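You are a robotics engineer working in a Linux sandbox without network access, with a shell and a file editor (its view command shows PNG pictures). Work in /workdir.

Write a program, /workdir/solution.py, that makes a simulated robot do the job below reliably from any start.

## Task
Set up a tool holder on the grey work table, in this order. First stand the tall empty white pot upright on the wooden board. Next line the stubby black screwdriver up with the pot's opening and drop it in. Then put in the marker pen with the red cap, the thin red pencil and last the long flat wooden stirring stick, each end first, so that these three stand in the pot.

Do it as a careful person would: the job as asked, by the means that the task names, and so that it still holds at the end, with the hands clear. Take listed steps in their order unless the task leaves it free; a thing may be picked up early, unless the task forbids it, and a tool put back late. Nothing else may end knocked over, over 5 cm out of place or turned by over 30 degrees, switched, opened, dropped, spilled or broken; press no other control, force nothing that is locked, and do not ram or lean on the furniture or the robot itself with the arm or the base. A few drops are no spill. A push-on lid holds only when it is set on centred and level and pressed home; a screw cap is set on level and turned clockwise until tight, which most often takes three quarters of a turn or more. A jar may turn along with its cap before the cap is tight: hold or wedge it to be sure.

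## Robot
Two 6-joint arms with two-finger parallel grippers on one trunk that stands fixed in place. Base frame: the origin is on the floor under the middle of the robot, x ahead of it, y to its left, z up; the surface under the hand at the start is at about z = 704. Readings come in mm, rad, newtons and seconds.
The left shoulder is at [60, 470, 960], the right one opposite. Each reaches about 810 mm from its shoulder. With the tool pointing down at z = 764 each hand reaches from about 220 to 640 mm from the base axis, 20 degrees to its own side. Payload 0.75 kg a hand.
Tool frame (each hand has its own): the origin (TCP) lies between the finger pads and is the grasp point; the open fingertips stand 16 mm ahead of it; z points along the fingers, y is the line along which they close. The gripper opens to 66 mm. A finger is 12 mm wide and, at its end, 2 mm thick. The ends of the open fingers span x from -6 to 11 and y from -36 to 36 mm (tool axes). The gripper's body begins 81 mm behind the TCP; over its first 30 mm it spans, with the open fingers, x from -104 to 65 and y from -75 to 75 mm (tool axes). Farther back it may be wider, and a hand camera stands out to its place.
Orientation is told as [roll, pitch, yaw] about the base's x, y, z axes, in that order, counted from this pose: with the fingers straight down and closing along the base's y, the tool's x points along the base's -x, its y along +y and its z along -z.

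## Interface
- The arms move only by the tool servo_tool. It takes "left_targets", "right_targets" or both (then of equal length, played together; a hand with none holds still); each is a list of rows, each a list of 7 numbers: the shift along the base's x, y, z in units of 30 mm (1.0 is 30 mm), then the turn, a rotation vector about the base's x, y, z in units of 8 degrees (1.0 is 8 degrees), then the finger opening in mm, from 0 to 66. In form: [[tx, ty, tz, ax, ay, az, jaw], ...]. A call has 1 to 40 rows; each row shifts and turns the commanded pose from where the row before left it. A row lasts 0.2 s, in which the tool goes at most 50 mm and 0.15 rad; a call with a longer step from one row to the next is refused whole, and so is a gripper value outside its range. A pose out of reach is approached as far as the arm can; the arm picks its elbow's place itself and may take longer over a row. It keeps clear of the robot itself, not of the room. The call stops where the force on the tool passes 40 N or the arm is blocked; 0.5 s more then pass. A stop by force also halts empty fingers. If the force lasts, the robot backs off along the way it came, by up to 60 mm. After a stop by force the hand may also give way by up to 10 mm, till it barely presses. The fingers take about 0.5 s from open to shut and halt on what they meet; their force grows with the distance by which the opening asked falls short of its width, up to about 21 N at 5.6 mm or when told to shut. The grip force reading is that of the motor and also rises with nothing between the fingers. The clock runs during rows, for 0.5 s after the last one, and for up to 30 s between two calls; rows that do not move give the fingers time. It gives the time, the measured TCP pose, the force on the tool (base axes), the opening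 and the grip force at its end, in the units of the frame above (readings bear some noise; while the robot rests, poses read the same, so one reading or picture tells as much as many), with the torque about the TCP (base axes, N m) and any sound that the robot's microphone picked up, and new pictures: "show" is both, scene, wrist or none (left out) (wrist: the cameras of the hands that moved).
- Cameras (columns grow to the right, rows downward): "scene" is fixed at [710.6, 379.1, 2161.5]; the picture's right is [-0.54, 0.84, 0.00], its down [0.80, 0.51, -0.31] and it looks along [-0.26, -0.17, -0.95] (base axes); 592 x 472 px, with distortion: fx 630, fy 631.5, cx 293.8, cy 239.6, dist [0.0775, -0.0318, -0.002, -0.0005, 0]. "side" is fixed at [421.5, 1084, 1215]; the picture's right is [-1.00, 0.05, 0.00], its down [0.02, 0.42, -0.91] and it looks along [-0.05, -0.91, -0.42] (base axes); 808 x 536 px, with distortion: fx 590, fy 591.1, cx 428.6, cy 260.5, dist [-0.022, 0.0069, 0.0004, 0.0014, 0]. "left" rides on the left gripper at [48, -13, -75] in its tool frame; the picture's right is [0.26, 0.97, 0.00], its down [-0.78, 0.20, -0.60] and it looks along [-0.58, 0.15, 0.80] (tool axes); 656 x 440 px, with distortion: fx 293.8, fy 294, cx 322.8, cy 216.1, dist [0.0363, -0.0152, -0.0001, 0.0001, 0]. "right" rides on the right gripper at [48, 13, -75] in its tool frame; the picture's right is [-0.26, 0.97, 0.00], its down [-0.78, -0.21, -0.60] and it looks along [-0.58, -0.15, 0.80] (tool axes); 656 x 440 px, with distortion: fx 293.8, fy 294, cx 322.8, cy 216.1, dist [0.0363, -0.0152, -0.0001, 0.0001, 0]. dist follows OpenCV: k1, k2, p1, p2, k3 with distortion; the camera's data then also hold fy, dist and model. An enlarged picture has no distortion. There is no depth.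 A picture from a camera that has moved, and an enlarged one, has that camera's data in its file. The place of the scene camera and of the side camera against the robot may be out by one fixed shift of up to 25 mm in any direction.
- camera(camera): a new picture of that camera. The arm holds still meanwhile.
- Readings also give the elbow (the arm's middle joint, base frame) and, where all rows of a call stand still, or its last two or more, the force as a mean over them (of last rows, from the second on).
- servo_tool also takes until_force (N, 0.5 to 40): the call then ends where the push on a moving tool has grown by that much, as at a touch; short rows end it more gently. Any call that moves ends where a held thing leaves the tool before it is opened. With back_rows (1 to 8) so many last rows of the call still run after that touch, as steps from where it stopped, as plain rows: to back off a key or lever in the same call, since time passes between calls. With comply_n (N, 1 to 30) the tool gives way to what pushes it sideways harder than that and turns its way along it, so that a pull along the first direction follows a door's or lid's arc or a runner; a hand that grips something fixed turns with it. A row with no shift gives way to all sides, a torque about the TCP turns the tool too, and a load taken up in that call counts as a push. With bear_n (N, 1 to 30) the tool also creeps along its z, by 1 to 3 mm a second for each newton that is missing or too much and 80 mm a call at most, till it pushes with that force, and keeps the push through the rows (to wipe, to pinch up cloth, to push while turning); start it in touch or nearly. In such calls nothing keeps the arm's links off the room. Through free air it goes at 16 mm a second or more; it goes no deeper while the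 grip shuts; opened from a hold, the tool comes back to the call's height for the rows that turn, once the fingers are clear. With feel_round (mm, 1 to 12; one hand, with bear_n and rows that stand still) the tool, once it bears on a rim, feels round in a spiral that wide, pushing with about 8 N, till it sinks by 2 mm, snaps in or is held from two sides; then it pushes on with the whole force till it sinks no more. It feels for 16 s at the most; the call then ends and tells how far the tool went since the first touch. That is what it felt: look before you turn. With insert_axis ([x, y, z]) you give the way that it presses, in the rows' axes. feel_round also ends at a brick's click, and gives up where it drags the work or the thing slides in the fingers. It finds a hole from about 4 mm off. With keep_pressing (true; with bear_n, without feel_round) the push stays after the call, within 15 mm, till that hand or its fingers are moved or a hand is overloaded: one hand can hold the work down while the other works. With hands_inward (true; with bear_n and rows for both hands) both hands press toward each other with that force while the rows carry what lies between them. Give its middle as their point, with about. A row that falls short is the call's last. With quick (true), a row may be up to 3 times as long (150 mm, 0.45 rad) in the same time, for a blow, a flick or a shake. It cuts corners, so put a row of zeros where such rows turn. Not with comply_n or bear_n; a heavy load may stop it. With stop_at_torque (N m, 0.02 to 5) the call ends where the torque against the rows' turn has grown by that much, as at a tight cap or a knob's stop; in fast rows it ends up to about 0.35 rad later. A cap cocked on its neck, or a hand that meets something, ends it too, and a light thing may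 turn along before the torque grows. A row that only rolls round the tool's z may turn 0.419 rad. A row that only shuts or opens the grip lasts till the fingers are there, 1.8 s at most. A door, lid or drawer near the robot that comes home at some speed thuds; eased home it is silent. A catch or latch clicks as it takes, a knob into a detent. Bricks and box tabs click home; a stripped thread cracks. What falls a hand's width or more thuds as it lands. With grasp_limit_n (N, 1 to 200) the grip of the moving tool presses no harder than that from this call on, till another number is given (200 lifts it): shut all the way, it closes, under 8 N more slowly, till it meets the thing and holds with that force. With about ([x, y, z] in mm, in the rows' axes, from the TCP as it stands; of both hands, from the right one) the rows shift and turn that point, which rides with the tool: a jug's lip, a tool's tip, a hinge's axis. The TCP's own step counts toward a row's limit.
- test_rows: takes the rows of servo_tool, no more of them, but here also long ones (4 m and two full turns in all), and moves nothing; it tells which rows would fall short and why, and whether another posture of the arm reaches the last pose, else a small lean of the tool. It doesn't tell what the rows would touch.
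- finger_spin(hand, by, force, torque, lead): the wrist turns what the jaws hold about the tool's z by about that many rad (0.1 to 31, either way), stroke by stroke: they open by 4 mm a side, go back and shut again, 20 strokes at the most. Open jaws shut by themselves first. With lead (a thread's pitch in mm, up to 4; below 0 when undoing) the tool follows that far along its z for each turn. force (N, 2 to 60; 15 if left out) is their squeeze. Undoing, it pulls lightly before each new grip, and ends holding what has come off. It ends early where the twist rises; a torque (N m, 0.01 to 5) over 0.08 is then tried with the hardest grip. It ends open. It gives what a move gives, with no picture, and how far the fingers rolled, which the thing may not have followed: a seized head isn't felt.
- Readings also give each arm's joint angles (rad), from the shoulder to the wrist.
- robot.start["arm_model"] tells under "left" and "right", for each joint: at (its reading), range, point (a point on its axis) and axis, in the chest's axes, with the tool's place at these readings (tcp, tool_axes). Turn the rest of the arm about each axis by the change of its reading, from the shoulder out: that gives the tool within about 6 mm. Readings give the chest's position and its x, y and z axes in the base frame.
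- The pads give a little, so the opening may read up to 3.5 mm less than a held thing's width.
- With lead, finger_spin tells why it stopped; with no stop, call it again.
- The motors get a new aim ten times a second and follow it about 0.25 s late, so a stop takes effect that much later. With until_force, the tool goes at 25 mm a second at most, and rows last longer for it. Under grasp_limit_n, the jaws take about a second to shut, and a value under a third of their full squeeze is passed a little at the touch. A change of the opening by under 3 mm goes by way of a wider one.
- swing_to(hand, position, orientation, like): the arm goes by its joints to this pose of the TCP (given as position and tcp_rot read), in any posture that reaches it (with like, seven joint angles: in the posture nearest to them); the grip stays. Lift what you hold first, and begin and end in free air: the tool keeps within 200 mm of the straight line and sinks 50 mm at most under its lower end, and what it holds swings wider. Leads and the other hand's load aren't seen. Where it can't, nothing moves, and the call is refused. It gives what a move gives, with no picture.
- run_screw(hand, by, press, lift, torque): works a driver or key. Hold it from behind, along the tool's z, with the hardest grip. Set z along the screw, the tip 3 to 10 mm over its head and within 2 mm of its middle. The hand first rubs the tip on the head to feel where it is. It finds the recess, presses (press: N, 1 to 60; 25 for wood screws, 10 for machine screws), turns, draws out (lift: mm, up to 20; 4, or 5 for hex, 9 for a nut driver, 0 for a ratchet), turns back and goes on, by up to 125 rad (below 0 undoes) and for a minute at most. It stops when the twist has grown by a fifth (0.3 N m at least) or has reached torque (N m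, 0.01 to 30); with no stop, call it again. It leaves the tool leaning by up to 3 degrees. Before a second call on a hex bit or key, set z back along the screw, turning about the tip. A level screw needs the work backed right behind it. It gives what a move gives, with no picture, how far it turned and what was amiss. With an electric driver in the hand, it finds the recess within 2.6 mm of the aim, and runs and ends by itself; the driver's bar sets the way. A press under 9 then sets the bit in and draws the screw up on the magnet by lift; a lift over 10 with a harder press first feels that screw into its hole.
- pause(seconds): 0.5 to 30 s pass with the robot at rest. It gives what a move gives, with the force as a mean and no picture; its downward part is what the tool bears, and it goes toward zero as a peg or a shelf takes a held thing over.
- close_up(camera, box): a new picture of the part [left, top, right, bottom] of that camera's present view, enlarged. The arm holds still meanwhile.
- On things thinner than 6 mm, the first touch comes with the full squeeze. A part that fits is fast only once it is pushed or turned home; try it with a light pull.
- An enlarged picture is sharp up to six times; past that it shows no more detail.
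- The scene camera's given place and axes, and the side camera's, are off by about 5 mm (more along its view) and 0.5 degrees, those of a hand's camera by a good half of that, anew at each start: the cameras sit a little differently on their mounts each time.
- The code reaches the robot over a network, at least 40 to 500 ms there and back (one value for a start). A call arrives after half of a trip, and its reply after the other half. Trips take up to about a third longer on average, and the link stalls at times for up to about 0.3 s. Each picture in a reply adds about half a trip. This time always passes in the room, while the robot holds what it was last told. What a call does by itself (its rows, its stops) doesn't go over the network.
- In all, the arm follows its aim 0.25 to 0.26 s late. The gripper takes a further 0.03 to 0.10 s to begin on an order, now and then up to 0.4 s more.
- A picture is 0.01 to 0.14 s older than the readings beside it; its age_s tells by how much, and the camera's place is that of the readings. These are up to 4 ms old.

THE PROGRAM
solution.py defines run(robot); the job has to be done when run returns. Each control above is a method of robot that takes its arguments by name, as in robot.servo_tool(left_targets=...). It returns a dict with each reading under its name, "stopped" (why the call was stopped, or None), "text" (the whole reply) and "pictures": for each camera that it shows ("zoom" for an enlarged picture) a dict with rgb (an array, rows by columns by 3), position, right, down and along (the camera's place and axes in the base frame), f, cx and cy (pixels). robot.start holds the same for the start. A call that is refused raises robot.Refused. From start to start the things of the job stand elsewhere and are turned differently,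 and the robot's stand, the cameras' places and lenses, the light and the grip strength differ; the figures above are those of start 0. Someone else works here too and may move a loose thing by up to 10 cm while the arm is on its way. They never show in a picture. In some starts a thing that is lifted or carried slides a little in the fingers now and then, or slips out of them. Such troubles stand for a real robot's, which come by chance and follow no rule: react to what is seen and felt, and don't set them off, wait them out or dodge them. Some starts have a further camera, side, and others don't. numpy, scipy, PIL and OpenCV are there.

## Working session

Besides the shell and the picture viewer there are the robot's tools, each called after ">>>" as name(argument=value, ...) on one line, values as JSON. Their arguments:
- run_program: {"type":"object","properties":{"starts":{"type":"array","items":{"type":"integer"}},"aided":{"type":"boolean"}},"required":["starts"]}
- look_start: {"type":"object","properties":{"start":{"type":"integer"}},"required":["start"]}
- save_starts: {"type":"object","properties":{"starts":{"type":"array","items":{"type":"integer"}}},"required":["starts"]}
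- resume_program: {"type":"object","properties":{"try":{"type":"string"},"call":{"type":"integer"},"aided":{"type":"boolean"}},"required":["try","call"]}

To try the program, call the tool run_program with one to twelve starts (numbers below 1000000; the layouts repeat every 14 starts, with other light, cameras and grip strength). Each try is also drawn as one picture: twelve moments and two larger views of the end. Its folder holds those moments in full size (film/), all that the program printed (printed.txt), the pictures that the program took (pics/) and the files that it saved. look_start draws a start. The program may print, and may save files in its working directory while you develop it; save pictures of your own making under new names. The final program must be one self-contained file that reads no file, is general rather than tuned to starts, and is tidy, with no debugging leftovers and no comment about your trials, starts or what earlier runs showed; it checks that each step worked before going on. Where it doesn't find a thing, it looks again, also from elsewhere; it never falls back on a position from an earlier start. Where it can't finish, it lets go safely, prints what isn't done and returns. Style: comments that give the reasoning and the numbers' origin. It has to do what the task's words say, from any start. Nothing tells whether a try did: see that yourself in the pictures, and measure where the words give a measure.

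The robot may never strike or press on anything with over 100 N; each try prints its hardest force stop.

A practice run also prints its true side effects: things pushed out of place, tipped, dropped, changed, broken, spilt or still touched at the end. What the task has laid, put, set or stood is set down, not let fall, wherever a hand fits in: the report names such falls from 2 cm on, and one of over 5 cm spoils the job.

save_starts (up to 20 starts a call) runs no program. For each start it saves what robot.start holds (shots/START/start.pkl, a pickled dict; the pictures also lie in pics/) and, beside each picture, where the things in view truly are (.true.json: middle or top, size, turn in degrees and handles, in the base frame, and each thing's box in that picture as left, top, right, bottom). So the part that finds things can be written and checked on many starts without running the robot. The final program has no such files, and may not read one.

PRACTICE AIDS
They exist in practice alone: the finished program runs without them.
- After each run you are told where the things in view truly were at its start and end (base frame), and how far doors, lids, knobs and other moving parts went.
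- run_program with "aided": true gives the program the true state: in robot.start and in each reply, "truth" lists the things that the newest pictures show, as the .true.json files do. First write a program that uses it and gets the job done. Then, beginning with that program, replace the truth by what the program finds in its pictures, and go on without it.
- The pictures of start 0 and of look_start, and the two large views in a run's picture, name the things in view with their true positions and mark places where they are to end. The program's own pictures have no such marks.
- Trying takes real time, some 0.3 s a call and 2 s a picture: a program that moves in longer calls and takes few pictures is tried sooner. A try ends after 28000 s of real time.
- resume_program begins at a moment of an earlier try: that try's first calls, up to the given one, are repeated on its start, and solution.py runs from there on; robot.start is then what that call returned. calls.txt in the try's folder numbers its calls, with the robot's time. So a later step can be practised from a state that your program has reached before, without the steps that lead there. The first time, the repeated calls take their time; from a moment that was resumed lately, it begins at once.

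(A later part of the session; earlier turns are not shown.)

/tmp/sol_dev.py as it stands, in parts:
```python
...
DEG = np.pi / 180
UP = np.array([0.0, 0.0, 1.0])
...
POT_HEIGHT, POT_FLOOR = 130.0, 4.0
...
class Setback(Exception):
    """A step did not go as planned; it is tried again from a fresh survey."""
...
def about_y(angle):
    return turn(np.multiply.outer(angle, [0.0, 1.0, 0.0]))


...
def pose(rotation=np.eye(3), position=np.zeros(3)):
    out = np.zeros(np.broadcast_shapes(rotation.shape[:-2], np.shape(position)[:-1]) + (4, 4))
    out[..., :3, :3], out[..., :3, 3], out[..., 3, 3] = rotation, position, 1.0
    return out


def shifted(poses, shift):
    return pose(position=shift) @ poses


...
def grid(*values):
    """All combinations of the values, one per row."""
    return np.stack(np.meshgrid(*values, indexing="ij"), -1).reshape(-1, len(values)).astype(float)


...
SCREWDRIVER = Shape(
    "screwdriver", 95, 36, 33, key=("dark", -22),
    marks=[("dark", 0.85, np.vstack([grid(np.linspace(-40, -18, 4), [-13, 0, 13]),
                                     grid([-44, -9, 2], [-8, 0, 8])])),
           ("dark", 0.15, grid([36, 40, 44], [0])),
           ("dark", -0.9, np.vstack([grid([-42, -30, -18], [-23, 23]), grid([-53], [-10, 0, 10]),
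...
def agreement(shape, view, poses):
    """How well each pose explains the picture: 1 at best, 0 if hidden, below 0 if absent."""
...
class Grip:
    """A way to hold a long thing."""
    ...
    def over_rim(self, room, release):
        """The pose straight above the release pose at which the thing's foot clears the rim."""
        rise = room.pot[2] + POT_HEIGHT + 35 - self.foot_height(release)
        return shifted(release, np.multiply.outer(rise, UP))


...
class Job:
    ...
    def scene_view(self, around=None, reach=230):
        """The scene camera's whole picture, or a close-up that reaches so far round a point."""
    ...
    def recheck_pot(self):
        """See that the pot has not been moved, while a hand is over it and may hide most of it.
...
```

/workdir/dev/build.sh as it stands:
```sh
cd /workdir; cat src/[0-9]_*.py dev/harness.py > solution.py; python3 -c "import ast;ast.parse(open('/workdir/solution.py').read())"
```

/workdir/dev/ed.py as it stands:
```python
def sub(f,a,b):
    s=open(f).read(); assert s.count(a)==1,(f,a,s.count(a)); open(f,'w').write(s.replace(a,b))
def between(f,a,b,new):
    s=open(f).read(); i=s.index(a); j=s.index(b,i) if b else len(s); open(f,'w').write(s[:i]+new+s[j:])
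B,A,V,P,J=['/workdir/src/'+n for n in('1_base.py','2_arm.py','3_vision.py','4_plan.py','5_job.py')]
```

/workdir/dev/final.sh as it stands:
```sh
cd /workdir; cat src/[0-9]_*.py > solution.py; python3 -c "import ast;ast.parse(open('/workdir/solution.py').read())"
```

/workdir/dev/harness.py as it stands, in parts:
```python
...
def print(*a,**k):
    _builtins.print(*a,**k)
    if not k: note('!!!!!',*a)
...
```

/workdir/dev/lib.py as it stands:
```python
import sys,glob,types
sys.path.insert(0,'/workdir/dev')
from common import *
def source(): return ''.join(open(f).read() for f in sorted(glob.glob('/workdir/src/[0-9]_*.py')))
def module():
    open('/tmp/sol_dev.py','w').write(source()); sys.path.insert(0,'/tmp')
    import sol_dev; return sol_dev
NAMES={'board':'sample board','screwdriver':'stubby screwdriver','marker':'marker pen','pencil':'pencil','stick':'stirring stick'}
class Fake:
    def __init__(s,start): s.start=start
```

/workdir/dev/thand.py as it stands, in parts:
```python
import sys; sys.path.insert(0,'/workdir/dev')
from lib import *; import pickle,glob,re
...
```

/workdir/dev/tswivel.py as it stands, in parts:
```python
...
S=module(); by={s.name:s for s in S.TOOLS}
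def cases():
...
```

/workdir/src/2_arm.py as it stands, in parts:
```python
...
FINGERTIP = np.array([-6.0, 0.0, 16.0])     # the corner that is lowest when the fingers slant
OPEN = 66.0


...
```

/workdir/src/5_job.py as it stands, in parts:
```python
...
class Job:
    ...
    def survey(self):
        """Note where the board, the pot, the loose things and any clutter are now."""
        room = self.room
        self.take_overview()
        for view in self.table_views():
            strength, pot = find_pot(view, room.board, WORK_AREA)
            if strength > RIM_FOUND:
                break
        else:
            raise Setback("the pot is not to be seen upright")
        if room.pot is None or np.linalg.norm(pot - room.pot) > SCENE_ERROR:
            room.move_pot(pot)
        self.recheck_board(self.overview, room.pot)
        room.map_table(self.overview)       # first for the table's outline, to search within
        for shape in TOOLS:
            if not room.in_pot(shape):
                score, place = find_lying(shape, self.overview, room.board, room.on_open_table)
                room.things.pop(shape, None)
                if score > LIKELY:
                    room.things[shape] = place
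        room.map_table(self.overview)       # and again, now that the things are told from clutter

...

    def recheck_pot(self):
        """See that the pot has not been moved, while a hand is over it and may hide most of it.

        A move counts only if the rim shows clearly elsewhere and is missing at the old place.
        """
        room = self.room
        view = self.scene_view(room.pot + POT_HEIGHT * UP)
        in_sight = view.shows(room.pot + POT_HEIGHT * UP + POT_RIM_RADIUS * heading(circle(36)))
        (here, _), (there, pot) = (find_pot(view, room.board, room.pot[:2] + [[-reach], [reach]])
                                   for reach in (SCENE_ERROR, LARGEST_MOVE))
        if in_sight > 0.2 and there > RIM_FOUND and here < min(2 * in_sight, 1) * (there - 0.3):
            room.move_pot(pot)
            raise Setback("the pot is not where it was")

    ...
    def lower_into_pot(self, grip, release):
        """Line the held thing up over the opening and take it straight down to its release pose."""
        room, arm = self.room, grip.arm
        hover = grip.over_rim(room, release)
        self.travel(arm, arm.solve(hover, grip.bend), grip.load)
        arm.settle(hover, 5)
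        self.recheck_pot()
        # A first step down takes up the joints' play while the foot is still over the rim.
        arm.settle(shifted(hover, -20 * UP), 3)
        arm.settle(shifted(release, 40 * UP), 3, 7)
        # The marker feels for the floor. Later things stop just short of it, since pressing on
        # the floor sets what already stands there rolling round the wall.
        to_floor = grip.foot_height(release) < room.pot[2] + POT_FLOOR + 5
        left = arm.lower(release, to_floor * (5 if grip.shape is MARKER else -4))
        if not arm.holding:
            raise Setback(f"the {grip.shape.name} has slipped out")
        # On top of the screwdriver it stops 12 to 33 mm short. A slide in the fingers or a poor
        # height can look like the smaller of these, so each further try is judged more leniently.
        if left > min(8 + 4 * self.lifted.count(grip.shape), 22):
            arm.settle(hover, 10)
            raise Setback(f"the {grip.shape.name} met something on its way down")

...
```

```bash
cd /workdir; cat src/4_*.py
```

```text
# ---------------------------------------------------------------------------------- planning

PARKED = np.array([-0.3, -0.5, 1.9, 0.0, 1.6, 0.0])     # folded up, out of the scene camera's way
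CARRY_HEIGHT = 50.0         # of the pot's foot: clears anything that lies on the table
PINCH_DEPTH = 28.0          # of the fingertips below the rim
HOVER = 48.0                # of the fingertips for the last look, well over the joints' sag
JAW_PLAYS = ((13.0, 0.0), (7.0, 0.6))   # (gap beside a thing as the fingers come down, its cost)
LEANS = (15, 21, 27, 33)    # of the hand to the side in degrees; each step adds 20 mm of reach
FALLS = (0, 6, 12, 17, 30)  # heights over the pot's floor at which a thing may be let go
BACK_OFF = 35.0             # takes the fingertips past the thing that they have let go
SIGHT = unit(np.array([-0.4, 0.0, 1.0]))        # a sight line that passes clear of the fingers


def slanted(azimuth, slant):
    """Tool axes with the fingers slanted from straight down towards the camera's side."""
    return about_z(azimuth + np.pi) @ about_y(np.pi + slant)


def backed_off(tools):
    return tools @ pose(position=-BACK_OFF * UP)


def cheapest(costs, count):
    order = np.argsort(costs)[:count]
    return order[np.isfinite(costs[order])]


class Room:
    """Where everything was last seen, and the space that this leaves."""

    def __init__(self, arms):
        self.shoulders = [arm.shoulder for arm in arms]
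        self.board = None           # pose of its middle
        self.pot = None             # middle of its foot
        self.things = {}            # shape: pose of its middle
        self.failed = []            # tool poses at which a pinch has failed
        self.top = self.clutter = np.zeros((1, 1))      # maps of the work area, from map_table

    def map_table(self, view):
        """Note where the table top is, and where it shows something that is no part of the job."""
        bare, seen = view.plan_view(view.colours["table"], TABLE, WORK_AREA, MAP_CELL)
        bare = cv2.morphologyEx((bare > 0.5).astype(np.uint8), cv2.MORPH_OPEN, np.ones((5, 5)))
        self.top = cv2.fillConvexPoly(np.zeros_like(bare), cv2.convexHull(cv2.findNonZero(bare)), 1)
        cells = grid(*map(np.arange, bare.shape), [0]) * MAP_CELL + [*WORK_AREA[0], TABLE]
        # In a slanting view the pot and its shadow cover the table far beyond its foot.
        known = ((self.from_things(cells) < 30) | (inside_board(self.board, cells) > -30)
                 | within(self.pot, 160)(cells)).reshape(bare.shape)
        odd = ((self.top > bare) & (seen > 0) & ~known).astype(np.float32)
        self.clutter = cv2.morphologyEx(odd, cv2.MORPH_OPEN, np.ones((4, 4)))

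    @staticmethod
    def look_up(chart, points):
        cells = np.moveaxis((points[..., :2] - WORK_AREA[0]) / MAP_CELL, -1, 0)
        return map_coordinates(chart, cells, order=0)

    def on_open_table(self, points):
        return (self.look_up(self.top, points) > 0) & ~within(self.pot, POT_RIM_RADIUS)(points)

    def from_thing(self, shape, points):
        offset = points - self.things[shape][:3, 3]
        x = offset @ self.things[shape][:3, 0]
        square = np.abs(np.einsum("...i,...i", offset, offset) - x**2)
        return np.minimum.reduce([np.sqrt(square + (x - x.clip(start, end))**2) - radius
                                  for start, end, radius in shape.profile])

    def from_things(self, points, without=None):
        gaps = [self.from_thing(shape, points) for shape in self.things if shape is not without]
        return np.minimum.reduce(gaps + [np.full(points.shape[:-1], 1e3)])

    def from_pot(self, points):
        if self.pot is None:
            return np.full(points.shape[:-1], 1e3)
        x, y, z = np.moveaxis(points - self.pot, -1, 0)
        return np.hypot(np.hypot(x, y) - wall_radius(z), shortfall(POT_HEIGHT, z)) - POT_WALL / 2

    def from_holder(self, points):
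        """Distance from the pot and all that stands in it."""
        contents = [self.from_thing(shape, points) for shape in filter(self.in_pot, TOOLS)]
        return np.minimum.reduce([self.from_pot(points)] + contents)

    def from_robot(self, points):
        x, y, z = np.moveaxis(points, -1, 0)
        plate = np.hypot(shortfall(PLATFORM_FRONT, x), shortfall(PLATFORM_TOP, z))
        return np.minimum.reduce([plate] + [np.hypot(x - s[0], y - s[1]) - 100
                                            for s in self.shoulders])

    def clearance(self, points, without=None):
        """Least distance of each set of points from all but the table and the board."""
        return np.minimum.reduce([self.from_things(points, without), self.from_pot(points),
                                  self.from_robot(points)]).min(axis=-1)

    def headroom(self, points):
        """Height over whatever lies flat, with unknown things taken as 120 mm tall."""
        unknown = TABLE + 120 * self.look_up(self.clutter, points)
        return points[..., 2] - np.maximum(support_height(self.board, points), unknown)

    def crowding(self, points):
        """Cost of reaching in among unknown things; never infinite, as they may be mere stains."""
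        return shortfall(self.headroom(points), -3).mean(axis=-1)

    def in_pot(self, shape):
        return (shape in self.things and
                np.linalg.norm(self.things[shape][:2, 3] - self.pot[:2]) < POT_RIM_RADIUS)

    def move_pot(self, pot):
        """Note a new place of the pot; what is in it goes along."""
        for shape in [s for s in self.things if self.pot is not None and self.in_pot(s)]:
            self.things[shape] = shifted(self.things[shape], pot - self.pot)
        self.pot = pot


def plan_route(arm, room, goal, load):
    """Joint waypoints to a goal: direct if clear, else raised or turned aside at either end.

    The margin of 75 mm covers the 30 to 40 mm by which the soft joints trail below their command,
    and the corners that they cut. Next to an end that is tighter, the gap only has to grow. The
    pot tips easily, so its gap is judged on its own and no other tight spot can excuse it.
    """
    points = np.vstack([arm.hand_points(arm.jaw, 25), load])
    detours = grid([0, -0.25, 0.25], [0, -0.1, -0.2, -0.35, -0.55], [0], [0], [0], [0])
    routes = []
    for pair in sorted(product(detours, repeat=2), key=lambda pair: np.abs(pair).sum()):
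        corners = np.array([arm.joints, arm.joints + pair[0], goal + pair[1], goal])
        corners[1:3, 1] = corners[1:3, 1].clip(min=PARKED[1])
        path = np.vstack([np.linspace(a, b, count) for a, b, count
                          in zip(corners, corners[1:], (10, 50, 10))])
        swept = transform(arm.tool_pose(path), points)
        gaps = np.stack([np.minimum(room.clearance(swept), room.headroom(swept).min(axis=1)),
                         room.from_holder(swept).min(axis=1)], -1)
        way = np.linalg.norm(np.diff(swept, axis=0), axis=-1).mean(axis=1)
        way = np.r_[0, np.cumsum(way)][:, None]
        wanted = np.minimum(gaps[0] + 0.3 * way, gaps[-1] + 0.3 * (way[-1] - way)).clip(max=79) - 4
        routes.append(((gaps - wanted).min(), corners))
        if routes[-1][0] >= 0:
            break
    spare, waypoints = max(routes, key=lambda route: route[0])
    if spare < -25:
        raise Setback("no clear way for the arm")
    return waypoints


def viewpoints(arm, room, target, distance):
    """Tool poses from which the hand's camera sees the target, with their costs."""
    axes = slanted(*grid(circle(24), np.arange(-28, 53, 10) * DEG).T)
    tools = pose(axes, target - axes @ (distance * SIGHT + arm.camera_mount[:3, 3]))
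    points = transform(tools, arm.hand_points(OPEN, 25))
    free = np.minimum(room.clearance(points), room.headroom(points).min(axis=1))
    return tools, arm.strain(tools[None]) + tightness(free, 45, 70)


def plan_look(arms, room, target, distance, subject, unlike):
    """Arm and tool pose for a look at the target from above, if asked turned against a view.

    The fingers are kept from hiding the subject's points, as far as the arm's reach allows.
    """
    options, subject = [], np.vstack([target, *subject])
    for arm, farther in product(arms, (0, 50, 100, 150)):
        tools, costs = viewpoints(arm, room, target, distance + farther)
        hidden = 1 - arm.outlook.shows(transform(np.linalg.inv(tools), subject))
        oblique = np.arccos(np.clip(-tools[:, 2, :3] @ SIGHT, -1, 1))
        detour = np.abs(arm.solve(tools) - arm.joints)
        costs += 10 * hidden + (oblique / 0.35) ** 2 + 0.3 * detour.max(axis=1) + farther / 100
        if unlike is not None:      # so that the fingers hide other parts
            costs += 3 * (tools[:, :3, 1] @ unlike.camera[:3, 0]) ** 2
        options.append((costs.min(), arm, tools[costs.argmin()]))
    cost, arm, tool = min(options, key=lambda option: option[0])
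    if np.isinf(cost):
        raise Setback("no viewpoint within reach")
    return arm, tool


def plan_calibration(arm, room, count=6):
    """Views of the board whose postures differ most, since that tells the joints' errors apart."""
    tools, costs = viewpoints(arm, room, room.board[:3, 3], 320)
    lowest = transform(tools, arm.hand_points(OPEN, 25))[..., 2].min(axis=1)
    postures = arm.solve(tools[(costs < 0.8) & (lowest > TABLE + POT_HEIGHT + 50)])
    if len(postures) < count:
        raise Setback("the board is out of reach")
    weights = np.array([3, 3, 2, 2, 2, 1])      # evens out the joints' ranges over these views
    chosen = [postures[np.abs(postures[:, 3:] - arm.joints[3:]).max(axis=1).argmin()]]
    while len(chosen) < count:
        apart = np.linalg.norm((postures[:, None] - chosen) * weights, axis=-1).min(axis=1)
        chosen.append(postures[apart.argmax()])
    return sorted(chosen, key=lambda q: q[5])


def plan_pot(arms, room):
    """Arm and tool poses (from the pot's foot) at both ends of the move, and where it ends.

    The pot is too wide for the jaws, so they pinch its wall. Leaning the fingers within the
    wall's plane, or stopping short of the board's middle, adds reach where that is needed.
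    """
    taper = np.arctan2(POT_RIM_RADIUS - POT_FLOOR_RADIUS, POT_HEIGHT - POT_FLOOR)
    where, flip, lean, spin, short = grid(circle(24), [-1, 1], np.arange(-30, 31, 15) * DEG,
                                          np.arange(-90, 91, 30) * DEG, [0, 12, 24]).T
    axes = about_y(np.pi + taper) @ about_z(flip * np.pi / 2) @ about_y(lean)
    height = POT_HEIGHT - PINCH_DEPTH
    grips = pose(axes, [wall_radius(height), 0, height] - FINGERTIP[2] * axes[..., 2])
    first, last = pose(about_z(where)) @ grips, pose(about_z(where + spin)) @ grips
    options = []
    for arm in arms:
        middle = room.board[:3, 3] + BOARD[2] / 2 * UP
        targets = middle + short[:, None] * unit((arm.shoulder - middle) * [1, 1, 0])
        path = np.array([shifted(tools, place + rise * UP) for rise in (0, CARRY_HEIGHT + 25)
                         for tools, place in ((first, room.pot), (last, targets))])
        costs = arm.strain(path) + 2 * lean**2 + 0.1 * spin**2 + short / 30
        for i in cheapest(costs, 150):
            points = transform(path[:2, i], arm.hand_points(OPEN, 25))
            options.append((costs[i] + room.crowding(points).sum()
                            + tightness(room.from_robot(points).min(), 15, 50)
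                            + tightness(room.from_things(points).min(), 0, 20),
                            arm, first[i], last[i], targets[i]))
    if not options or np.isinf(min(option[0] for option in options)):
        raise Setback("no arm reaches both the pot and the board")
    return min(options, key=lambda option: option[0])[1:]


def stances(shape):
    """Poses in which a thing may be let go, +x end first, in a pot at the origin; with costs."""
    if shape is SCREWDRIVER:
        # In the opening, with its handle over the middle and as low as the hand allows. Tilted
        # by 20 degrees it lands with its tip near the wall and has room to lie down.
        heights, axis = np.arange(100, 171, 10), heading(0.0, 20 * DEG)
        middles = heights[:, None] * UP - shape.grip * axis
        return along(middles, np.tile(-axis, (len(heights), 1))), (heights - 100) / 40
    # With its foot on the floor and its top just short of the wall. Leaning by about 17 degrees
    # and squarely to the wall, it does not slide off. It has to be let go past the tilt at which
    # it would still stand on its end, or it may rock back and topple across the pot.
    askew = [-12, 0, 12] if shape is STICK else [0]         # a round thing would roll off
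    x, y, gap = grid(np.arange(-12, 37, 6), askew, [3, 6, 9, 14]).T
    foot, azimuth = np.c_[x, y], np.zeros(len(x))
    lean = lean_angle(shape, foot, azimuth)
    tilt = lean - gap / POT_HEIGHT
    costs = (((lean - 17 * DEG) / (14 * DEG)) ** 2 + np.abs(gap - 6) / 30 + np.abs(y) / 60
             + 2 * ramp(tilt - shape.height / shape.length, 8 * DEG, -3 * DEG) ** 2)
    return standing(shape, np.zeros(3), foot, azimuth, tilt, 1), costs


def places_in_pot(shape, room):
    """The stances, the turns round the pot's axis, and the cost of each pair of these."""
    poses, costs = stances(shape)
    turns = pose(about_z(circle(24)), room.pot)
    if shape is SCREWDRIVER:
        # It will lie across the floor with its handle on the side that it leans to. The side
        # away from the marker's arm has to stay free: there that arm stands the marker best.
        marker = room.things.get(MARKER, turns[0])[:3, 3]
        shoulder = min(room.shoulders, key=lambda point: np.linalg.norm(point - marker))
        away = unit((room.pot - shoulder) * [1, 1, 0])
        return poses, turns, costs[:, None] + 3 * ramp(turns[:, :3, 0] @ away, -0.4, 1) ** 2
    centres, radii = shape.spheres()
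    points = transform(turns @ poses[:, None], centres)
    way_down = np.array([points + rise * UP for rise in range(0, 150, 10)])
    costs = np.tile(costs[:, None], len(turns))
    for other in filter(room.in_pot, TOOLS):
        # The hand is good to about 5 mm. What stands gets twice the berth, as a touch upsets it.
        gaps = (room.from_thing(other, way_down) - radii).min(axis=(0, -1))
        costs += 5 * tightness(gaps, -6, 14 if other is SCREWDRIVER else 30)
    return poses, turns, costs - costs.min(initial=1e3)


@dataclass
class Grip:
    """A way to hold a long thing."""
    arm: Arm
    shape: Shape
    end: int                # +1 or -1: the end that goes in first
    tool: np.ndarray        # the tool's pose in the thing's frame
    bend: int               # of the wrist, which cannot change while the thing is held
    cost: float

    @property
    def load(self):
        """Points along the held thing, in the tool frame."""
        return transform(np.linalg.inv(self.tool), self.shape.spheres()[0])

    def approach(self, place):
        """Tool poses over the lying thing: at the pinch, just above it, and for the last look."""
        rises = 0, self.shape.height / 2 + 15, self.shape.height / 2 + HOVER
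        return np.array([shifted(place @ self.tool, rise * UP) for rise in rises])

    def opening(self, room, place):
        """Cost of coming down over the lying thing, and the opening of the jaws to do it with."""
        path, options = self.approach(place), []
        for play, cost in JAW_PLAYS:
            jaw = self.shape.width + 2 * play
            points = transform(path, self.arm.hand_points(jaw, 11))
            # Fingers that land on the board's edge can still take a thing that stands out above it.
            for margin, penalty in ((7, 2.0), (1, 4.0 if self.shape.height > BOARD[2] else np.inf)):
                cost += penalty if np.any(support_height(room.board, points[0], margin)
                                          > points[0, :, 2].clip(min=TABLE) + 5) else 0
            options.append((cost + room.crowding(points[0])
                            + 3 * tightness(room.clearance(points, self.shape).min(), -1, 16), jaw))
        return min(options)

    def picking_cost(self, room, place):
        path = self.approach(place)
        # A pinch within 45 mm or 35 degrees of one that has failed is likely to fail too.
        failures = sum(np.linalg.norm((tool - path[0]) * [50, 50, 50, 1]) < 45
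                       for tool in room.failed)
        cost = self.cost + self.arm.strain(path, self.bend) + 2 * failures
        return cost + self.opening(room, place)[0] if np.isfinite(cost) else cost

    def foot_height(self, tool):
        foot = np.array([[self.end * self.shape.length / 2, 0, 0]])
        return transform(tool @ np.linalg.inv(self.tool), foot)[..., 0, 2]

    def over_rim(self, room, release):
        """The pose straight above the release pose at which the thing's foot clears the rim."""
        rise = room.pot[2] + POT_HEIGHT + 35 - self.foot_height(release)
        return shifted(release, np.multiply.outer(rise, UP))


def all_grips(arms, shape, lean=LEANS[0]):
    """Flipped, the camera looks along the table rather than down on it, which is second best.
    Leaning the hand sideways adds reach but lifts one fingertip, which is the last resort."""
    grips, ends = [], (1,) if shape is SCREWDRIVER else (1, -1)
    for arm, end, (rank, slant), flipped, side in product(arms, ends, enumerate(shape.slants),
                                                          (0, 1), (0, -1, 1)):
        axes = turn([side * lean * DEG, 0, 0]) @ slanted(np.pi * (end < 0), slant * DEG)
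        tip = np.array([-end * shape.grip, 0, shape.grip_height - shape.height / 2])
        tool = pose(axes, tip - axes @ FINGERTIP) @ pose(about_z(np.pi * flipped))
        cost = 0.2 * rank + 0.5 * flipped + 1.5 * abs(side)
        grips += [Grip(arm, shape, end, tool, bend, cost) for bend in (1, -1)]
    return grips


def plan_release(room, grip, fall, poses, turns, costs):
    """Cheapest tool pose that puts the held thing `fall` above one of the places, with its cost."""
    hand = grip.arm.hand_points(grip.shape.release_jaw, 11)
    # Only the short marker takes the fingertips into the pot, as near to the wall as itself.
    leeway = 6 * (hand[:, 2] > -10) * (grip.shape is MARKER)
    rolls = turn(np.multiply.outer(circle(24), [1.0, 0, 0])) @ about_z(np.pi * (grip.end < 0))
    useful = cheapest(costs.min(axis=1), 45)
    tools = shifted(poses[useful, None] @ pose(rolls) @ grip.tool, fall * UP)
    # The pot is round, so the hand's gap to it is the same for all turns.
    gaps = (room.from_pot(transform(tools, hand) + room.pot) + leeway).min(axis=-1)
    stance, roll = np.nonzero(gaps >= 8)
    if not len(stance):
        return np.inf, None
    tools = (turns @ tools[stance, roll, None]).reshape(-1, 4, 4)
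    # With its edge to the rim, the flat stick would twist round and fall across the pot.
    edge_on = 5 * np.sin(circle(24)) ** 2 * (grip.shape is STICK)
    hand_costs = 2 * tightness(gaps, 8, 14) + edge_on
    costs = (costs[useful[stance]] + hand_costs[stance, roll, None]).ravel()
    path = np.array([tools, backed_off(tools), grip.over_rim(room, tools)])
    costs = costs + grip.arm.strain(path, grip.bend)
    best = np.inf, None
    for i in cheapest(costs, 400):
        if costs[i] < best[0]:
            points = transform(np.array([*path[:2, i], shifted(tools[i], 25 * UP)]), hand)
            gap = min(room.from_things(points, grip.shape).min(), room.from_robot(points).min(),
                      room.from_pot(points[1:]).min() + 8)
            best = min(best, (costs[i] + 3 * tightness(gap, 4, 20), tools[i]), key=lambda b: b[0])
    return best


def plan_grip(arms, room, shape):
    """The grip that is best for picking a thing up and letting it go: cost, grip, release pose."""
    options, places = [], places_in_pot(shape, room)
    for grip in all_grips(arms, shape):
        cost = grip.picking_cost(room, room.things[shape])
        # Only where the hand does not fit in is a thing let go above the floor.
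        options += [(cost + 1.2 * (fall / 10) ** 1.5, grip, fall) for fall in FALLS]
    best = np.inf, None, None
    for cost, grip, fall in sorted(options, key=lambda option: option[0]):
        if cost + 0.3 < best[0]:
            more, release = plan_release(room, grip, fall, *places)
            if cost + more < best[0]:
                best = cost + more, grip, release
    return best


def plan_regrip(arms, room, shape, lean):
    """Where to lay an awkward thing so as to grip it better: cost, the grip till there, place."""
    here, grips = room.things[shape], all_grips(arms, shape, lean)
    x, y, azimuth = grid(*[np.arange(-256, 257, 32) + at for at in here[:2, 3]], circle(18)).T
    spots = lying(shape, None)(np.c_[x, y, azimuth])
    # The thing and the fingers round it need a patch of bare table.
    patch = transform(spots, shape.patch(26))
    spots = spots[(room.on_open_table(patch) & (room.headroom(patch) > 0)
                   & (inside_board(room.board, patch) < 0)).all(axis=1)
                  & (room.clearance(patch, shape) > 15)]
    places = places_in_pot(shape, room)
    reach = np.array([grip.arm.strain(grip.approach(spots), grip.bend) for grip in grips]).T
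    # Any grip will do to take it there; from there, only the plain ones are worth the detour.
    first = reach + [grip.picking_cost(room, here) - grip.cost for grip in grips]
    second = reach + [grip.cost + plan_release(room, grip, 0, *places)[0]
                      if grip.cost < 1 else np.inf for grip in grips]
    costs = (first.min(axis=1) + second.min(axis=1)
             + np.linalg.norm(spots[:, :3, 3] - here[:3, 3], axis=1) / 200
             + 0.3 * (1 - spots[:, :3, 0] @ here[:3, 0]))
    best = np.inf, None, None
    for i in cheapest(costs, 40):
        pair = first[i].argmin(), second[i].argmin()
        cramped = sum(grips[k].picking_cost(room, spots[i]) - grips[k].cost - reach[i, k]
                      for k in pair)
        best = min(best, (costs[i] + cramped, grips[pair[0]], spots[i]), key=lambda b: b[0])
    return best
```

```bash
cd /workdir; cat > /tmp/e.py <<'EOF'
import sys; sys.path.insert(0,'/workdir/dev')
from ed import *
sub(A,'''OPEN = 66.0
''','''PAD = np.array([0.0, 0.0, 10.0])            # where the pads bear on a thing taken off the table
OPEN = 66.0
''')
sub(P,'''    def foot_height(self, tool):
''','''    def has_turned(self, view):
        """Whether a view shows the held thing clearly better swung down than as it was pinched.

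        Its weight swings it about the line between the pads. Up to 6 degrees, its foot still
        passes the pot's wall. The view may be 6 mm out, and its grain is worth 0.1 in a match.
        """
        held, angles, steps = np.linalg.inv(self.tool), np.arange(-6, 35, 2), np.linspace(-6, 6, 9)
        swings = pose(about_y(-np.sign(held[0, 3]) * angles * DEG), PAD) @ pose(position=-PAD)
        trials = shifted((self.arm.tool @ swings @ held)[:, None], grid(steps, steps, [0]))
        scores = np.array([agreement(self.shape, view, poses).max() for poses in trials])
        return scores[angles >= 10].max() > scores[angles <= 6].max() + 0.13

    def foot_height(self, tool):
''')
sub(J,'''    def recheck_pot(self):
''','''    def recheck_pot(self, view):
''')
sub(J,'''        room = self.room
        view = self.scene_view(room.pot + POT_HEIGHT * UP)
        in_sight''','''        room = self.room
        in_sight''')
sub(J,'''        room, arm = self.room, grip.arm
        hover = grip.over_rim(room, release)
''','''        room, arm, tries = self.room, grip.arm, self.lifted.count(grip.shape)
        hover = grip.over_rim(room, release)
''')
sub(J,'''        self.recheck_pot()
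''','''        view = self.scene_view(room.pot + POT_HEIGHT * UP)
        self.recheck_pot(view)
        # A long thing that hangs askew would push the light pot over unfelt. If it seems so at
        # try after try, that is a look-alike behind it rather than a slip.
        if grip.shape is not SCREWDRIVER and tries <= 2 and grip.has_turned(view):
            raise Setback(f"the {grip.shape.name} has turned in the fingers")
''')
sub(J,'''min(8 + 4 * self.lifted.count(grip.shape), 22)''','''min(8 + 4 * tries, 22)''')
EOF
python3 /tmp/e.py && sh dev/final.sh && python3 dev/lint.py; cat dev/tswivel.py | head -40; sed -n 1,30p dev/thand.py
```

```text
unused global run
unused function run
import sys; sys.path.insert(0,'/workdir/dev')
from lib import *; import pickle,glob,re
S=module(); by={s.name:s for s in S.TOOLS}
def cases():
  if os.path.exists('/tmp/held.pkl'): return pickle.load(open('/tmp/held.pkl','rb'))
  out=[]
  for f in sorted(sum((glob.glob('runs/%s_*/log.pkl'%r) for r in '015 016 018 019 021 024 030 031 037 042 045'.split()),[])):
    log,V=pickle.load(open(f,'rb')); notes=open(f.replace('log.pkl','notes.txt')).read().splitlines(); done=set()
    st=dict(log[0][2]); st['pictures']=load(0)[0]['pictures']
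    if 'arm_model' not in st: continue
    for l in notes:
        if l.startswith('PLAN ') and 'none' not in l: plan=l
        m=re.match(r'\s+#(\d+) (\w+)',l)
        if m: call,kind=int(m[1]),m[2]
        if l.startswith('HELD') and kind=='close_up' and 'screw' not in l and call not in done:
            done.add(call); name,h=plan.split()[1:3]; sh=by[name]
            end,slant=[int(re.search(k+r' (-?\d+)',plan)[1]) for k in('end','slant')]; m=re.search(r'lean (-?\d+)',plan); lean=int(m[1]) if m else 0
            v=[v for v in V if v['call']==call][0]; arm=S.Arm(Fake(st),h); arm.reading=log[call-1][2]; arm.offsets=v['offsets'][h=='right']
            g=min((g for g in S.all_grips([arm],sh) if g.end==end),key=lambda g:np.abs(np.degrees(np.arcsin(g.tool[2,:2]))-[slant,lean]).sum())
            t=[t for t in v['truth'] if name in t['name']][0]
            out.append((f[5:-8],name,v,arm.tool,np.linalg.inv(g.tool),np.array(t['centre'])))
  pickle.dump(out,open('/tmp/held.pkl','wb')); return out
def view(v): return S.View(dict(v['picture'],rgb=cv2.imdecode(v['picture']['rgb'],1)[:,:,::-1]),v['camera'],v['solids'],v['board'])
if __name__=='__main__':
  A=np.arange(-40,41,2)
  for want in ('stick','pencil','marker'):
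    ims=[];labs=[]
    for run,name,v,tool,held,c in cases():
        if name!=want: continue
        w=view(v); sh=by[name]; r=S.rate_swivels(sh,w,tool,held,A*S.DEG); b=r.argmax()
        m=S.transform(np.linalg.inv(tool),c[None])[0]-S.PINCH; n=held[:3,3]-S.PINCH; true=np.degrees(np.arctan2(m[0],m[2])-np.arctan2(n[0],n[2]))
        far=r[np.abs(A-A[b])>=8].max()
        labs.append('%s t%.0f b%d %.2f/%.2f/%.2f'%(run.replace('_start','.'),true,A[b],r[b],r[20],far))
        im=cv2.imdecode(v['picture']['rgb'],1); P=w.project(S.transform(tool@held,np.array([[-.5,0,0],[.5,0,0]])*sh.length)).astype(int)
        im[w.seen==0]//=np.uint8([1,2,2])
        for p in P: cv2.circle(im,tuple(map(int,p)),3,(0,255,0),1)
        ims.append(cv2.getRectSubPix(im,(220,220),tuple(map(float,P.mean(0)))))
    print(want); print('\n'.join(' | '.join(labs[i:i+4]) for i in range(0,len(labs),4)))
    mont(ims[-32:],'/tmp/held_%s.png'%want,8,240,220,[l[:14] for l in labs[-32:]])
import sys; sys.path.insert(0,'/workdir/dev')
from lib import *; import pickle,glob,re
S=module(); by={s.name:s for s in S.TOOLS}
def cases():
  if os.path.exists('/tmp/hand.pkl'): return pickle.load(open('/tmp/hand.pkl','rb'))
  out=[]
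  for f in sorted(glob.glob('runs/049_*/log.pkl')):
    log,V=pickle.load(open(f,'rb'))
    for i,v in enumerate(V):
        if v.get('tag')=='pinch': p=v
        if v.get('tag')=='hover':
            m=[]
            for w,src in ((p,[p]),(v,[v,V[i+1]])):
                t=[t for s in src for t in s['truth'] or [] if v['name'] in t['name']]
                m.append(S.transform(np.linalg.inv(w['tool']),np.array([t[0]['centre']]))[0]-[0,0,10] if t else np.full(3,np.nan))
            a=np.degrees(np.arctan2(m[1][2],abs(m[1][0]))-np.arctan2(m[0][2],abs(m[0][0])))
            out.append(dict(run=f[14:-8],name=v['name'],a=p,b=v,scene=V[i+1],angle=a,slide=np.linalg.norm(m[1])-np.linalg.norm(m[0])))
  pickle.dump(out,open('/tmp/hand.pkl','wb')); return out
def img(v): return cv2.imdecode(v['picture']['rgb'],1)
if __name__=='__main__':
  for n in('marker','pencil','stick'):
    C=[c for c in cases() if c['name']==n]; print(n,[(c['run'],round(c['angle']),round(c['slide']),round(np.degrees(np.arcsin(c['a']['grip'][2,0])))) for c in C])
  ims=[];labs=[]
  for n in('marker','pencil','stick'):
    C=sorted([c for c in cases() if c['name']==n],key=lambda c:c['angle']); F=[c for c in C if c['a']['grip'][2,0]<0]
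    for c in [C[3],C[8],C[-3],C[-1]]+(F+C)[:1]+(C+F)[-1:]:
        ims+=[img(c['a']),img(c['b'])]; labs+=[c['run'],'%.0f deg'%c['angle']]
  mont(ims,'/tmp/hand.png',6,328,220,labs)
```

```bash
cd /workdir; cat > /tmp/t.py <<'EOF'
import sys,time; sys.path.insert(0,'/workdir/dev')
import tswivel,thand
from tswivel import *
from types import SimpleNamespace as N
C=[(r,n,v,t,h) for r,n,v,t,h,c in tswivel.cases()]+[('049.'+c['run'],c['name'],c['scene'],c['b']['tool'],np.linalg.inv(c['b']['grip'])) for c in thand.cases()]
t0=time.time()
print(len(C),[(r,n) for r,n,v,t,h in C if S.Grip(N(tool=t),by[n],1,np.linalg.inv(h),1,0).has_turned(view(v))],time.time()-t0)
EOF
python3 /tmp/t.py; sh dev/build.sh
```

```text
221 [('018_start48', 'pencil'), ('021_start62', 'stick'), ('049.146', 'pencil')] 11.151139736175537
```

>>> run_program(starts=[116,124,163,146,48,62,127,141,143,148,133,144], aided=true)

```text
start 116: the program ran to its end; ended at 459 s after 344 calls; force stops 0; side effects: none; picture: runs/050_start116/film.png
truly, at the start (base frame, mm): mixing pot middle [333.0, 179.0, 769.0], turned -178.0 degrees; sample board middle [381.0, -52.0, 710.0], turned 147.0 degrees; stubby screwdriver middle [312.0, -480.0, 720.0], turned -143.0 degrees; marker pen middle [509.0, -245.0, 713.0], turned 21.0 degrees; pencil middle [476.0, -419.0, 708.0], turned -69.0 degrees; stirring stick middle [439.0, 316.0, 708.0], turned -164.0 degrees
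truly, at the end (base frame, mm): mixing pot middle [374.0, -46.0, 781.0], turned -176.0 degrees; sample board middle [381.0, -52.0, 710.0], turned 147.0 degrees; stubby screwdriver middle [371.0, -42.0, 737.0], turned -27.0 degrees; marker pen middle [413.0, -23.0, 788.0], turned -161.0 degrees; pencil middle [344.0, -91.0, 805.0], turned 47.0 degrees; stirring stick middle [388.0, -102.0, 839.0], turned 100.0 degrees
Setback while putting in the stick: stopped (left hand): the held thing left the tool; the commanded pose is now the measured one

start 124: the program ran to its end; ended at 569 s after 369 calls; force stops 0; side effects: none; picture: runs/050_start124/film.png
truly, at the start (base frame, mm): mixing pot middle [424.0, 144.0, 769.0], turned -7.0 degrees; sample board middle [462.0, -81.0, 710.0], turned -18.0 degrees; stubby screwdriver middle [424.0, -487.0, 720.0], turned 55.0 degrees; marker pen middle [332.0, -227.0, 713.0], turned -180.0 degrees; pencil middle [351.0, -327.0, 708.0], turned 13.0 degrees; stirring stick middle [325.0, 360.0, 708.0], turned 57.0 degrees
truly, at the end (base frame, mm): mixing pot middle [445.0, -76.0, 781.0], turned 23.0 degrees; sample board middle [462.0, -81.0, 710.0], turned -18.0 degrees; stubby screwdriver middle [442.0, -70.0, 736.0], turned -7.0 degrees; marker pen middle [477.0, -93.0, 787.0], turned 150.0 degrees; pencil middle [408.0, -114.0, 805.0], turned -135.0 degrees; stirring stick middle [469.0, -24.0, 837.0], turned 63.0 degrees; lifter lever middle [358.0, -650.0, 766.0], turned to 48.0 degrees (shut 48.0, open 0.0); suction lifter middle [380.0, -650.0, 760.0], turned -90.0 degrees
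truly, parts that move: lifter lever turns from 48 (shut) to 0 (open) degrees: 48 at the start, 48 to 48 on the way, 48 at the end
Setback while putting in the screwdriver: the screwdriver is not where it was
Setback while putting in the marker: stopped (right hand): the held thing left the tool; the commanded pose is now the measured one

start 163: the program ran to its end; ended at 676 s after 573 calls; force stops 1, the hardest at 47 N; side effects: mix pot tipped; picture: runs/050_start163/film.png
truly, at the start (base frame, mm): mixing pot middle [460.0, 213.0, 769.0], turned -131.0 degrees; sample board middle [442.0, -13.0, 710.0], turned 4.0 degrees; stubby screwdriver middle [335.0, -377.0, 720.0], turned -41.0 degrees; marker pen middle [554.0, -194.0, 713.0], turned -62.0 degrees; pencil middle [365.0, -202.0, 708.0], turned -49.0 degrees; stirring stick middle [411.0, 364.0, 708.0], turned -8.0 degrees
truly, at the end (base frame, mm): mixing pot middle [580.0, -10.0, 773.0], turned -101.0 degrees; sample board middle [442.0, -13.0, 710.0], turned 4.0 degrees; stubby screwdriver middle [534.0, -16.0, 757.0], turned -108.0 degrees; marker pen middle [605.0, 5.0, 729.0], turned -27.0 degrees; pencil middle [614.0, -24.0, 716.0], turned 166.0 degrees; stirring stick middle [556.0, 338.0, 734.0], turned 0.0 degrees
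truly, parts that move: lifter lever turns from 48 (shut) to 0 (open) degrees: 48 at the start, 48 to 48 on the way, 48 at the end
Setback while putting in the stick: stopped (left hand): the force on the tool passed its limit at 47 N (the readings are from after the stop); the commanded pose is now the measured one
Setback while putting in the stick: the pot is not to be seen upright
Setback while putting in the stick: the pot is not to be seen upright
Setback while putting in the stick: the pot is not to be seen upright
Setback while putting in the stick: the pot is not to be seen upright
Setback while putting in the stick: the pot is not to be seen upright
Setback while putting in the stick: the pot is not to be seen upright
Setback while putting in the stick: the pot is not to be seen upright
Not done: putting in the stick

start 146: the program ran to its end; ended at 525 s after 335 calls; force stops 0; side effects: none; picture: runs/050_start146/film.png
truly, at the start (base frame, mm): mixing pot middle [486.0, 91.0, 769.0], turned 78.0 degrees; sample board middle [407.0, -137.0, 710.0], turned 2.0 degrees; stubby screwdriver middle [476.0, -505.0, 720.0], turned -134.0 degrees; marker pen middle [555.0, -293.0, 713.0], turned 162.0 degrees; pencil middle [361.0, -325.0, 708.0], turned -144.0 degrees; stirring stick middle [482.0, 283.0, 708.0], turned 10.0 degrees
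truly, at the end (base frame, mm): mixing pot middle [398.0, -127.0, 781.0], turned 82.0 degrees; sample board middle [407.0, -137.0, 710.0], turned 2.0 degrees; stubby screwdriver middle [395.0, -124.0, 736.0], turned -31.0 degrees; marker pen middle [436.0, -119.0, 787.0], turned 12.0 degrees; pencil middle [398.0, -179.0, 805.0], turned -87.0 degrees; stirring stick middle [381.0, -178.0, 834.0], turned 100.0 degrees; lifter lever middle [408.0, -650.0, 766.0], turned to 48.0 degrees (shut 48.0, open 0.0); suction lifter middle [430.0, -650.0, 760.0], turned -90.0 degrees
truly, parts that move: lifter lever turns from 48 (shut) to 0 (open) degrees: 48 at the start, 48 to 48 on the way, 48 at the end

start 48: the program ran to its end; ended at 491 s after 379 calls; force stops 0; side effects: none; picture: runs/050_start48/film.png
truly, at the start (base frame, mm): mixing pot middle [486.0, 91.0, 769.0], turned 78.0 degrees; sample board middle [407.0, -137.0, 710.0], turned 2.0 degrees; stubby screwdriver middle [476.0, -505.0, 720.0], turned -134.0 degrees; marker pen middle [555.0, -293.0, 713.0], turned 162.0 degrees; pencil middle [361.0, -325.0, 708.0], turned -144.0 degrees; stirring stick middle [482.0, 283.0, 708.0], turned 10.0 degrees
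truly, at the end (base frame, mm): mixing pot middle [399.0, -125.0, 781.0], turned 84.0 degrees; sample board middle [407.0, -137.0, 710.0], turned 2.0 degrees; stubby screwdriver middle [397.0, -123.0, 736.0], turned -30.0 degrees; marker pen middle [436.0, -117.0, 787.0], turned 12.0 degrees; pencil middle [394.0, -178.0, 805.0], turned -112.0 degrees; stirring stick middle [413.0, -69.0, 839.0], turned -106.0 degrees; lifter lever middle [408.0, -650.0, 766.0], turned to 48.0 degrees (shut 48.0, open 0.0); suction lifter middle [430.0, -650.0, 760.0], turned -90.0 degrees
truly, parts that move: lifter lever turns from 48 (shut) to 0 (open) degrees: 48 at the start, 48 to 48 on the way, 48 at the end
Setback while putting in the screwdriver: stopped in row 9 (right hand): the held thing left the tool; the commanded pose is now the measured one

start 62: the program ran to its end; ended at 453 s after 339 calls; force stops 0; side effects: none; picture: runs/050_start62/film.png
truly, at the start (base frame, mm): mixing pot middle [486.0, 91.0, 769.0], turned 78.0 degrees; sample board middle [407.0, -137.0, 710.0], turned 2.0 degrees; stubby screwdriver middle [476.0, -505.0, 720.0], turned -134.0 degrees; marker pen middle [555.0, -293.0, 713.0], turned 162.0 degrees; pencil middle [361.0, -325.0, 708.0], turned -144.0 degrees; stirring stick middle [482.0, 283.0, 708.0], turned 10.0 degrees
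truly, at the end (base frame, mm): mixing pot middle [407.0, -150.0, 781.0], turned 99.0 degrees; sample board middle [407.0, -137.0, 710.0], turned 2.0 degrees; stubby screwdriver middle [402.0, -155.0, 736.0], turned 105.0 degrees; marker pen middle [447.0, -150.0, 787.0], turned 0.0 degrees; pencil middle [354.0, -149.0, 805.0], turned -173.0 degrees; stirring stick middle [420.0, -96.0, 839.0], turned -90.0 degrees; lifter lever middle [408.0, -650.0, 766.0], turned to 48.0 degrees (shut 48.0, open 0.0); suction lifter middle [430.0, -650.0, 760.0], turned -90.0 degrees
truly, parts that move: lifter lever turns from 48 (shut) to 0 (open) degrees: 48 at the start, 48 to 48 on the way, 48 at the end

start 127: the program ran to its end; ended at 568 s after 409 calls; force stops 0; side effects: none; picture: runs/050_start127/film.png
truly, at the start (base frame, mm): mixing pot middle [471.0, 279.0, 769.0], turned -174.0 degrees; sample board middle [389.0, 36.0, 710.0], turned 98.0 degrees; stubby screwdriver middle [377.0, -335.0, 720.0], turned 61.0 degrees; marker pen middle [430.0, -120.0, 713.0], turned 0.0 degrees; pencil middle [512.0, -280.0, 708.0], turned -144.0 degrees; stirring stick middle [519.0, 475.0, 708.0], turned 123.0 degrees
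truly, at the end (base frame, mm): mixing pot middle [397.0, 30.0, 781.0], turned -170.0 degrees; sample board middle [389.0, 36.0, 710.0], turned 98.0 degrees; stubby screwdriver middle [392.0, 21.0, 734.0], turned 129.0 degrees; marker pen middle [408.0, 73.0, 788.0], turned -105.0 degrees; pencil middle [348.0, 14.0, 805.0], turned -167.0 degrees; stirring stick middle [454.0, 29.0, 839.0], turned -7.0 degrees; lifter lever middle [408.0, -700.0, 766.0], turned to 48.0 degrees (shut 48.0, open 0.0); suction lifter middle [430.0, -700.0, 760.0], turned -90.0 degrees
truly, parts that move: lifter lever turns from 48 (shut) to 0 (open) degrees: 48 at the start, 48 to 48 on the way, 48 at the end
Setback while putting in the marker: the marker is not where it was
Setback while putting in the marker: stopped (right hand): the held thing left the tool; the commanded pose is now the measured one
Setback while putting in the marker: the marker has turned in the fingers

start 141: the program ran to its end; ended at 559 s after 381 calls; force stops 0; side effects: none; picture: runs/050_start141/film.png
truly, at the start (base frame, mm): mixing pot middle [471.0, 279.0, 769.0], turned -174.0 degrees; sample board middle [389.0, 36.0, 710.0], turned 98.0 degrees; stubby screwdriver middle [377.0, -335.0, 720.0], turned 61.0 degrees; marker pen middle [430.0, -120.0, 713.0], turned 0.0 degrees; pencil middle [512.0, -280.0, 708.0], turned -144.0 degrees; stirring stick middle [519.0, 475.0, 708.0], turned 123.0 degrees
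truly, at the end (base frame, mm): mixing pot middle [386.0, 35.0, 781.0], turned -171.0 degrees; sample board middle [389.0, 36.0, 710.0], turned 98.0 degrees; stubby screwdriver middle [385.0, 35.0, 729.0], turned 29.0 degrees; marker pen middle [393.0, 77.0, 788.0], turned -103.0 degrees; pencil middle [426.0, 8.0, 804.0], turned -34.0 degrees; stirring stick middle [336.0, 61.0, 838.0], turned -16.0 degrees; lifter lever middle [408.0, -700.0, 766.0], turned to 48.0 degrees (shut 48.0, open 0.0); suction lifter middle [430.0, -700.0, 760.0], turned -90.0 degrees
truly, parts that move: lifter lever turns from 48 (shut) to 0 (open) degrees: 48 at the start, 48 to 48 on the way, 48 at the end
Setback while putting in the screwdriver: the screwdriver is not where it was
Setback while putting in the marker: stopped in row 8 (right hand): the held thing left the tool; the commanded pose is now the measured one

start 143: the program ran to its end; ended at 458 s after 306 calls; force stops 0; side effects: none; picture: runs/050_start143/film.png
truly, at the start (base frame, mm): mixing pot middle [403.0, 213.0, 769.0], turned -82.0 degrees; sample board middle [415.0, -41.0, 710.0], turned 16.0 degrees; stubby screwdriver middle [451.0, -349.0, 720.0], turned -22.0 degrees; marker pen middle [585.0, -186.0, 713.0], turned 77.0 degrees; pencil middle [427.0, -245.0, 708.0], turned 144.0 degrees; stirring stick middle [438.0, 470.0, 708.0], turned -101.0 degrees
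truly, at the end (base frame, mm): mixing pot middle [415.0, -51.0, 781.0], turned -86.0 degrees; sample board middle [415.0, -41.0, 710.0], turned 16.0 degrees; stubby screwdriver middle [424.0, -54.0, 737.0], turned 97.0 degrees; marker pen middle [393.0, -19.0, 787.0], turned -69.0 degrees; pencil middle [377.0, -88.0, 805.0], turned 43.0 degrees; stirring stick middle [451.0, -7.0, 839.0], turned -119.0 degrees; lifter lever middle [408.0, -650.0, 766.0], turned to 48.0 degrees (shut 48.0, open 0.0); suction lifter middle [430.0, -650.0, 760.0], turned -90.0 degrees
truly, parts that move: lifter lever turns from 48 (shut) to 0 (open) degrees: 48 at the start, 48 to 48 on the way, 48 at the end
Setback while putting in the marker: the marker is not where it was

start 148: the program ran to its end; ended at 525 s after 324 calls; force stops 0; side effects: none; picture: runs/050_start148/film.png
truly, at the start (base frame, mm): mixing pot middle [427.0, 238.0, 769.0], turned 2.0 degrees; sample board middle [550.0, 37.0, 710.0], turned -12.0 degrees; stubby screwdriver middle [390.0, -435.0, 720.0], turned 63.0 degrees; marker pen middle [458.0, -258.0, 713.0], turned 177.0 degrees; pencil middle [463.0, -198.0, 708.0], turned 5.0 degrees; stirring stick middle [550.0, 337.0, 708.0], turned -1.0 degrees
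truly, at the end (base frame, mm): mixing pot middle [563.0, 34.0, 781.0], turned 3.0 degrees; sample board middle [550.0, 37.0, 710.0], turned -12.0 degrees; stubby screwdriver middle [561.0, 23.0, 732.0], turned 149.0 degrees; marker pen middle [518.0, 23.0, 788.0], turned 177.0 degrees; pencil middle [551.0, -16.0, 805.0], turned 67.0 degrees; stirring stick middle [565.0, 89.0, 836.0], turned -90.0 degrees; lifter lever middle [459.0, -700.0, 766.0], turned to 48.0 degrees (shut 48.0, open 0.0); suction lifter middle [480.0, -700.0, 760.0], turned -90.0 degrees
truly, parts that move: lifter lever turns from 48 (shut) to 0 (open) degrees: 48 at the start, 48 to 48 on the way, 48 at the end

start 133: the program ran to its end; ended at 854 s after 679 calls; force stops 0; side effects: none; picture: runs/050_start133/film.png
truly, at the start (base frame, mm): mixing pot middle [418.0, 339.0, 769.0], turned 97.0 degrees; sample board middle [345.0, 134.0, 710.0], turned 170.0 degrees; stubby screwdriver middle [305.0, -129.0, 720.0], turned -103.0 degrees; marker pen middle [389.0, -24.0, 713.0], turned 171.0 degrees; pencil middle [474.0, -193.0, 708.0], turned -103.0 degrees; stirring stick middle [359.0, 495.0, 708.0], turned -11.0 degrees
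truly, at the end (base frame, mm): mixing pot middle [337.0, 130.0, 781.0], turned 101.0 degrees; sample board middle [345.0, 134.0, 710.0], turned 170.0 degrees; stubby screwdriver middle [334.0, 123.0, 736.0], turned 14.0 degrees; marker pen middle [358.0, 165.0, 788.0], turned 55.0 degrees; pencil middle [335.0, 76.0, 805.0], turned -96.0 degrees; stirring stick middle [405.0, 101.0, 836.0], turned -114.0 degrees; lifter lever middle [358.0, -600.0, 766.0], turned to 48.0 degrees (shut 48.0, open 0.0); suction lifter middle [380.0, -600.0, 760.0], turned -90.0 degrees
truly, parts that move: lifter lever turns from 48 (shut) to 0 (open) degrees: 48 at the start, 48 to 48 on the way, 48 at the end
Setback while putting in the marker: stopped (right hand): the held thing left the tool; the commanded pose is now the measured one
Setback while putting in the marker: stopped (left hand): the held thing left the tool; the commanded pose is now the measured one
Setback while putting in the stick: the stick is not to be seen in the pot
Setback while putting in the stick: the stick is not to be seen
Setback while putting in the stick: the stick is not to be seen
Setback while putting in the stick: the stick is not to be seen
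Setback while putting in the stick: the stick is not to be seen
Setback while putting in the stick: the stick is not to be seen
Setback while putting in the stick: the stick is not to be seen
Setback while putting in the stick: the stick is not to be seen
Not done: putting in the stick

start 144: the program ran to its end; ended at 404 s after 316 calls; force stops 0; side effects: none; picture: runs/050_start144/film.png
truly, at the start (base frame, mm): mixing pot middle [333.0, 179.0, 769.0], turned -178.0 degrees; sample board middle [381.0, -52.0, 710.0], turned 147.0 degrees; stubby screwdriver middle [312.0, -480.0, 720.0], turned -143.0 degrees; marker pen middle [509.0, -245.0, 713.0], turned 21.0 degrees; pencil middle [476.0, -419.0, 708.0], turned -69.0 degrees; stirring stick middle [439.0, 316.0, 708.0], turned -164.0 degrees
truly, at the end (base frame, mm): mixing pot middle [390.0, -58.0, 781.0], turned -177.0 degrees; sample board middle [381.0, -52.0, 710.0], turned 147.0 degrees; stubby screwdriver middle [390.0, -64.0, 736.0], turned 143.0 degrees; marker pen middle [387.0, -17.0, 787.0], turned -97.0 degrees; pencil middle [351.0, -91.0, 805.0], turned 45.0 degrees; stirring stick middle [439.0, -71.0, 831.0], turned -41.0 degrees
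truly, parts that move: lifter lever turns from 48 (shut) to 0 (open) degrees: 48 at the start, 48 to 48 on the way, 48 at the end
Setback while putting in the marker: the marker is not where it was
```

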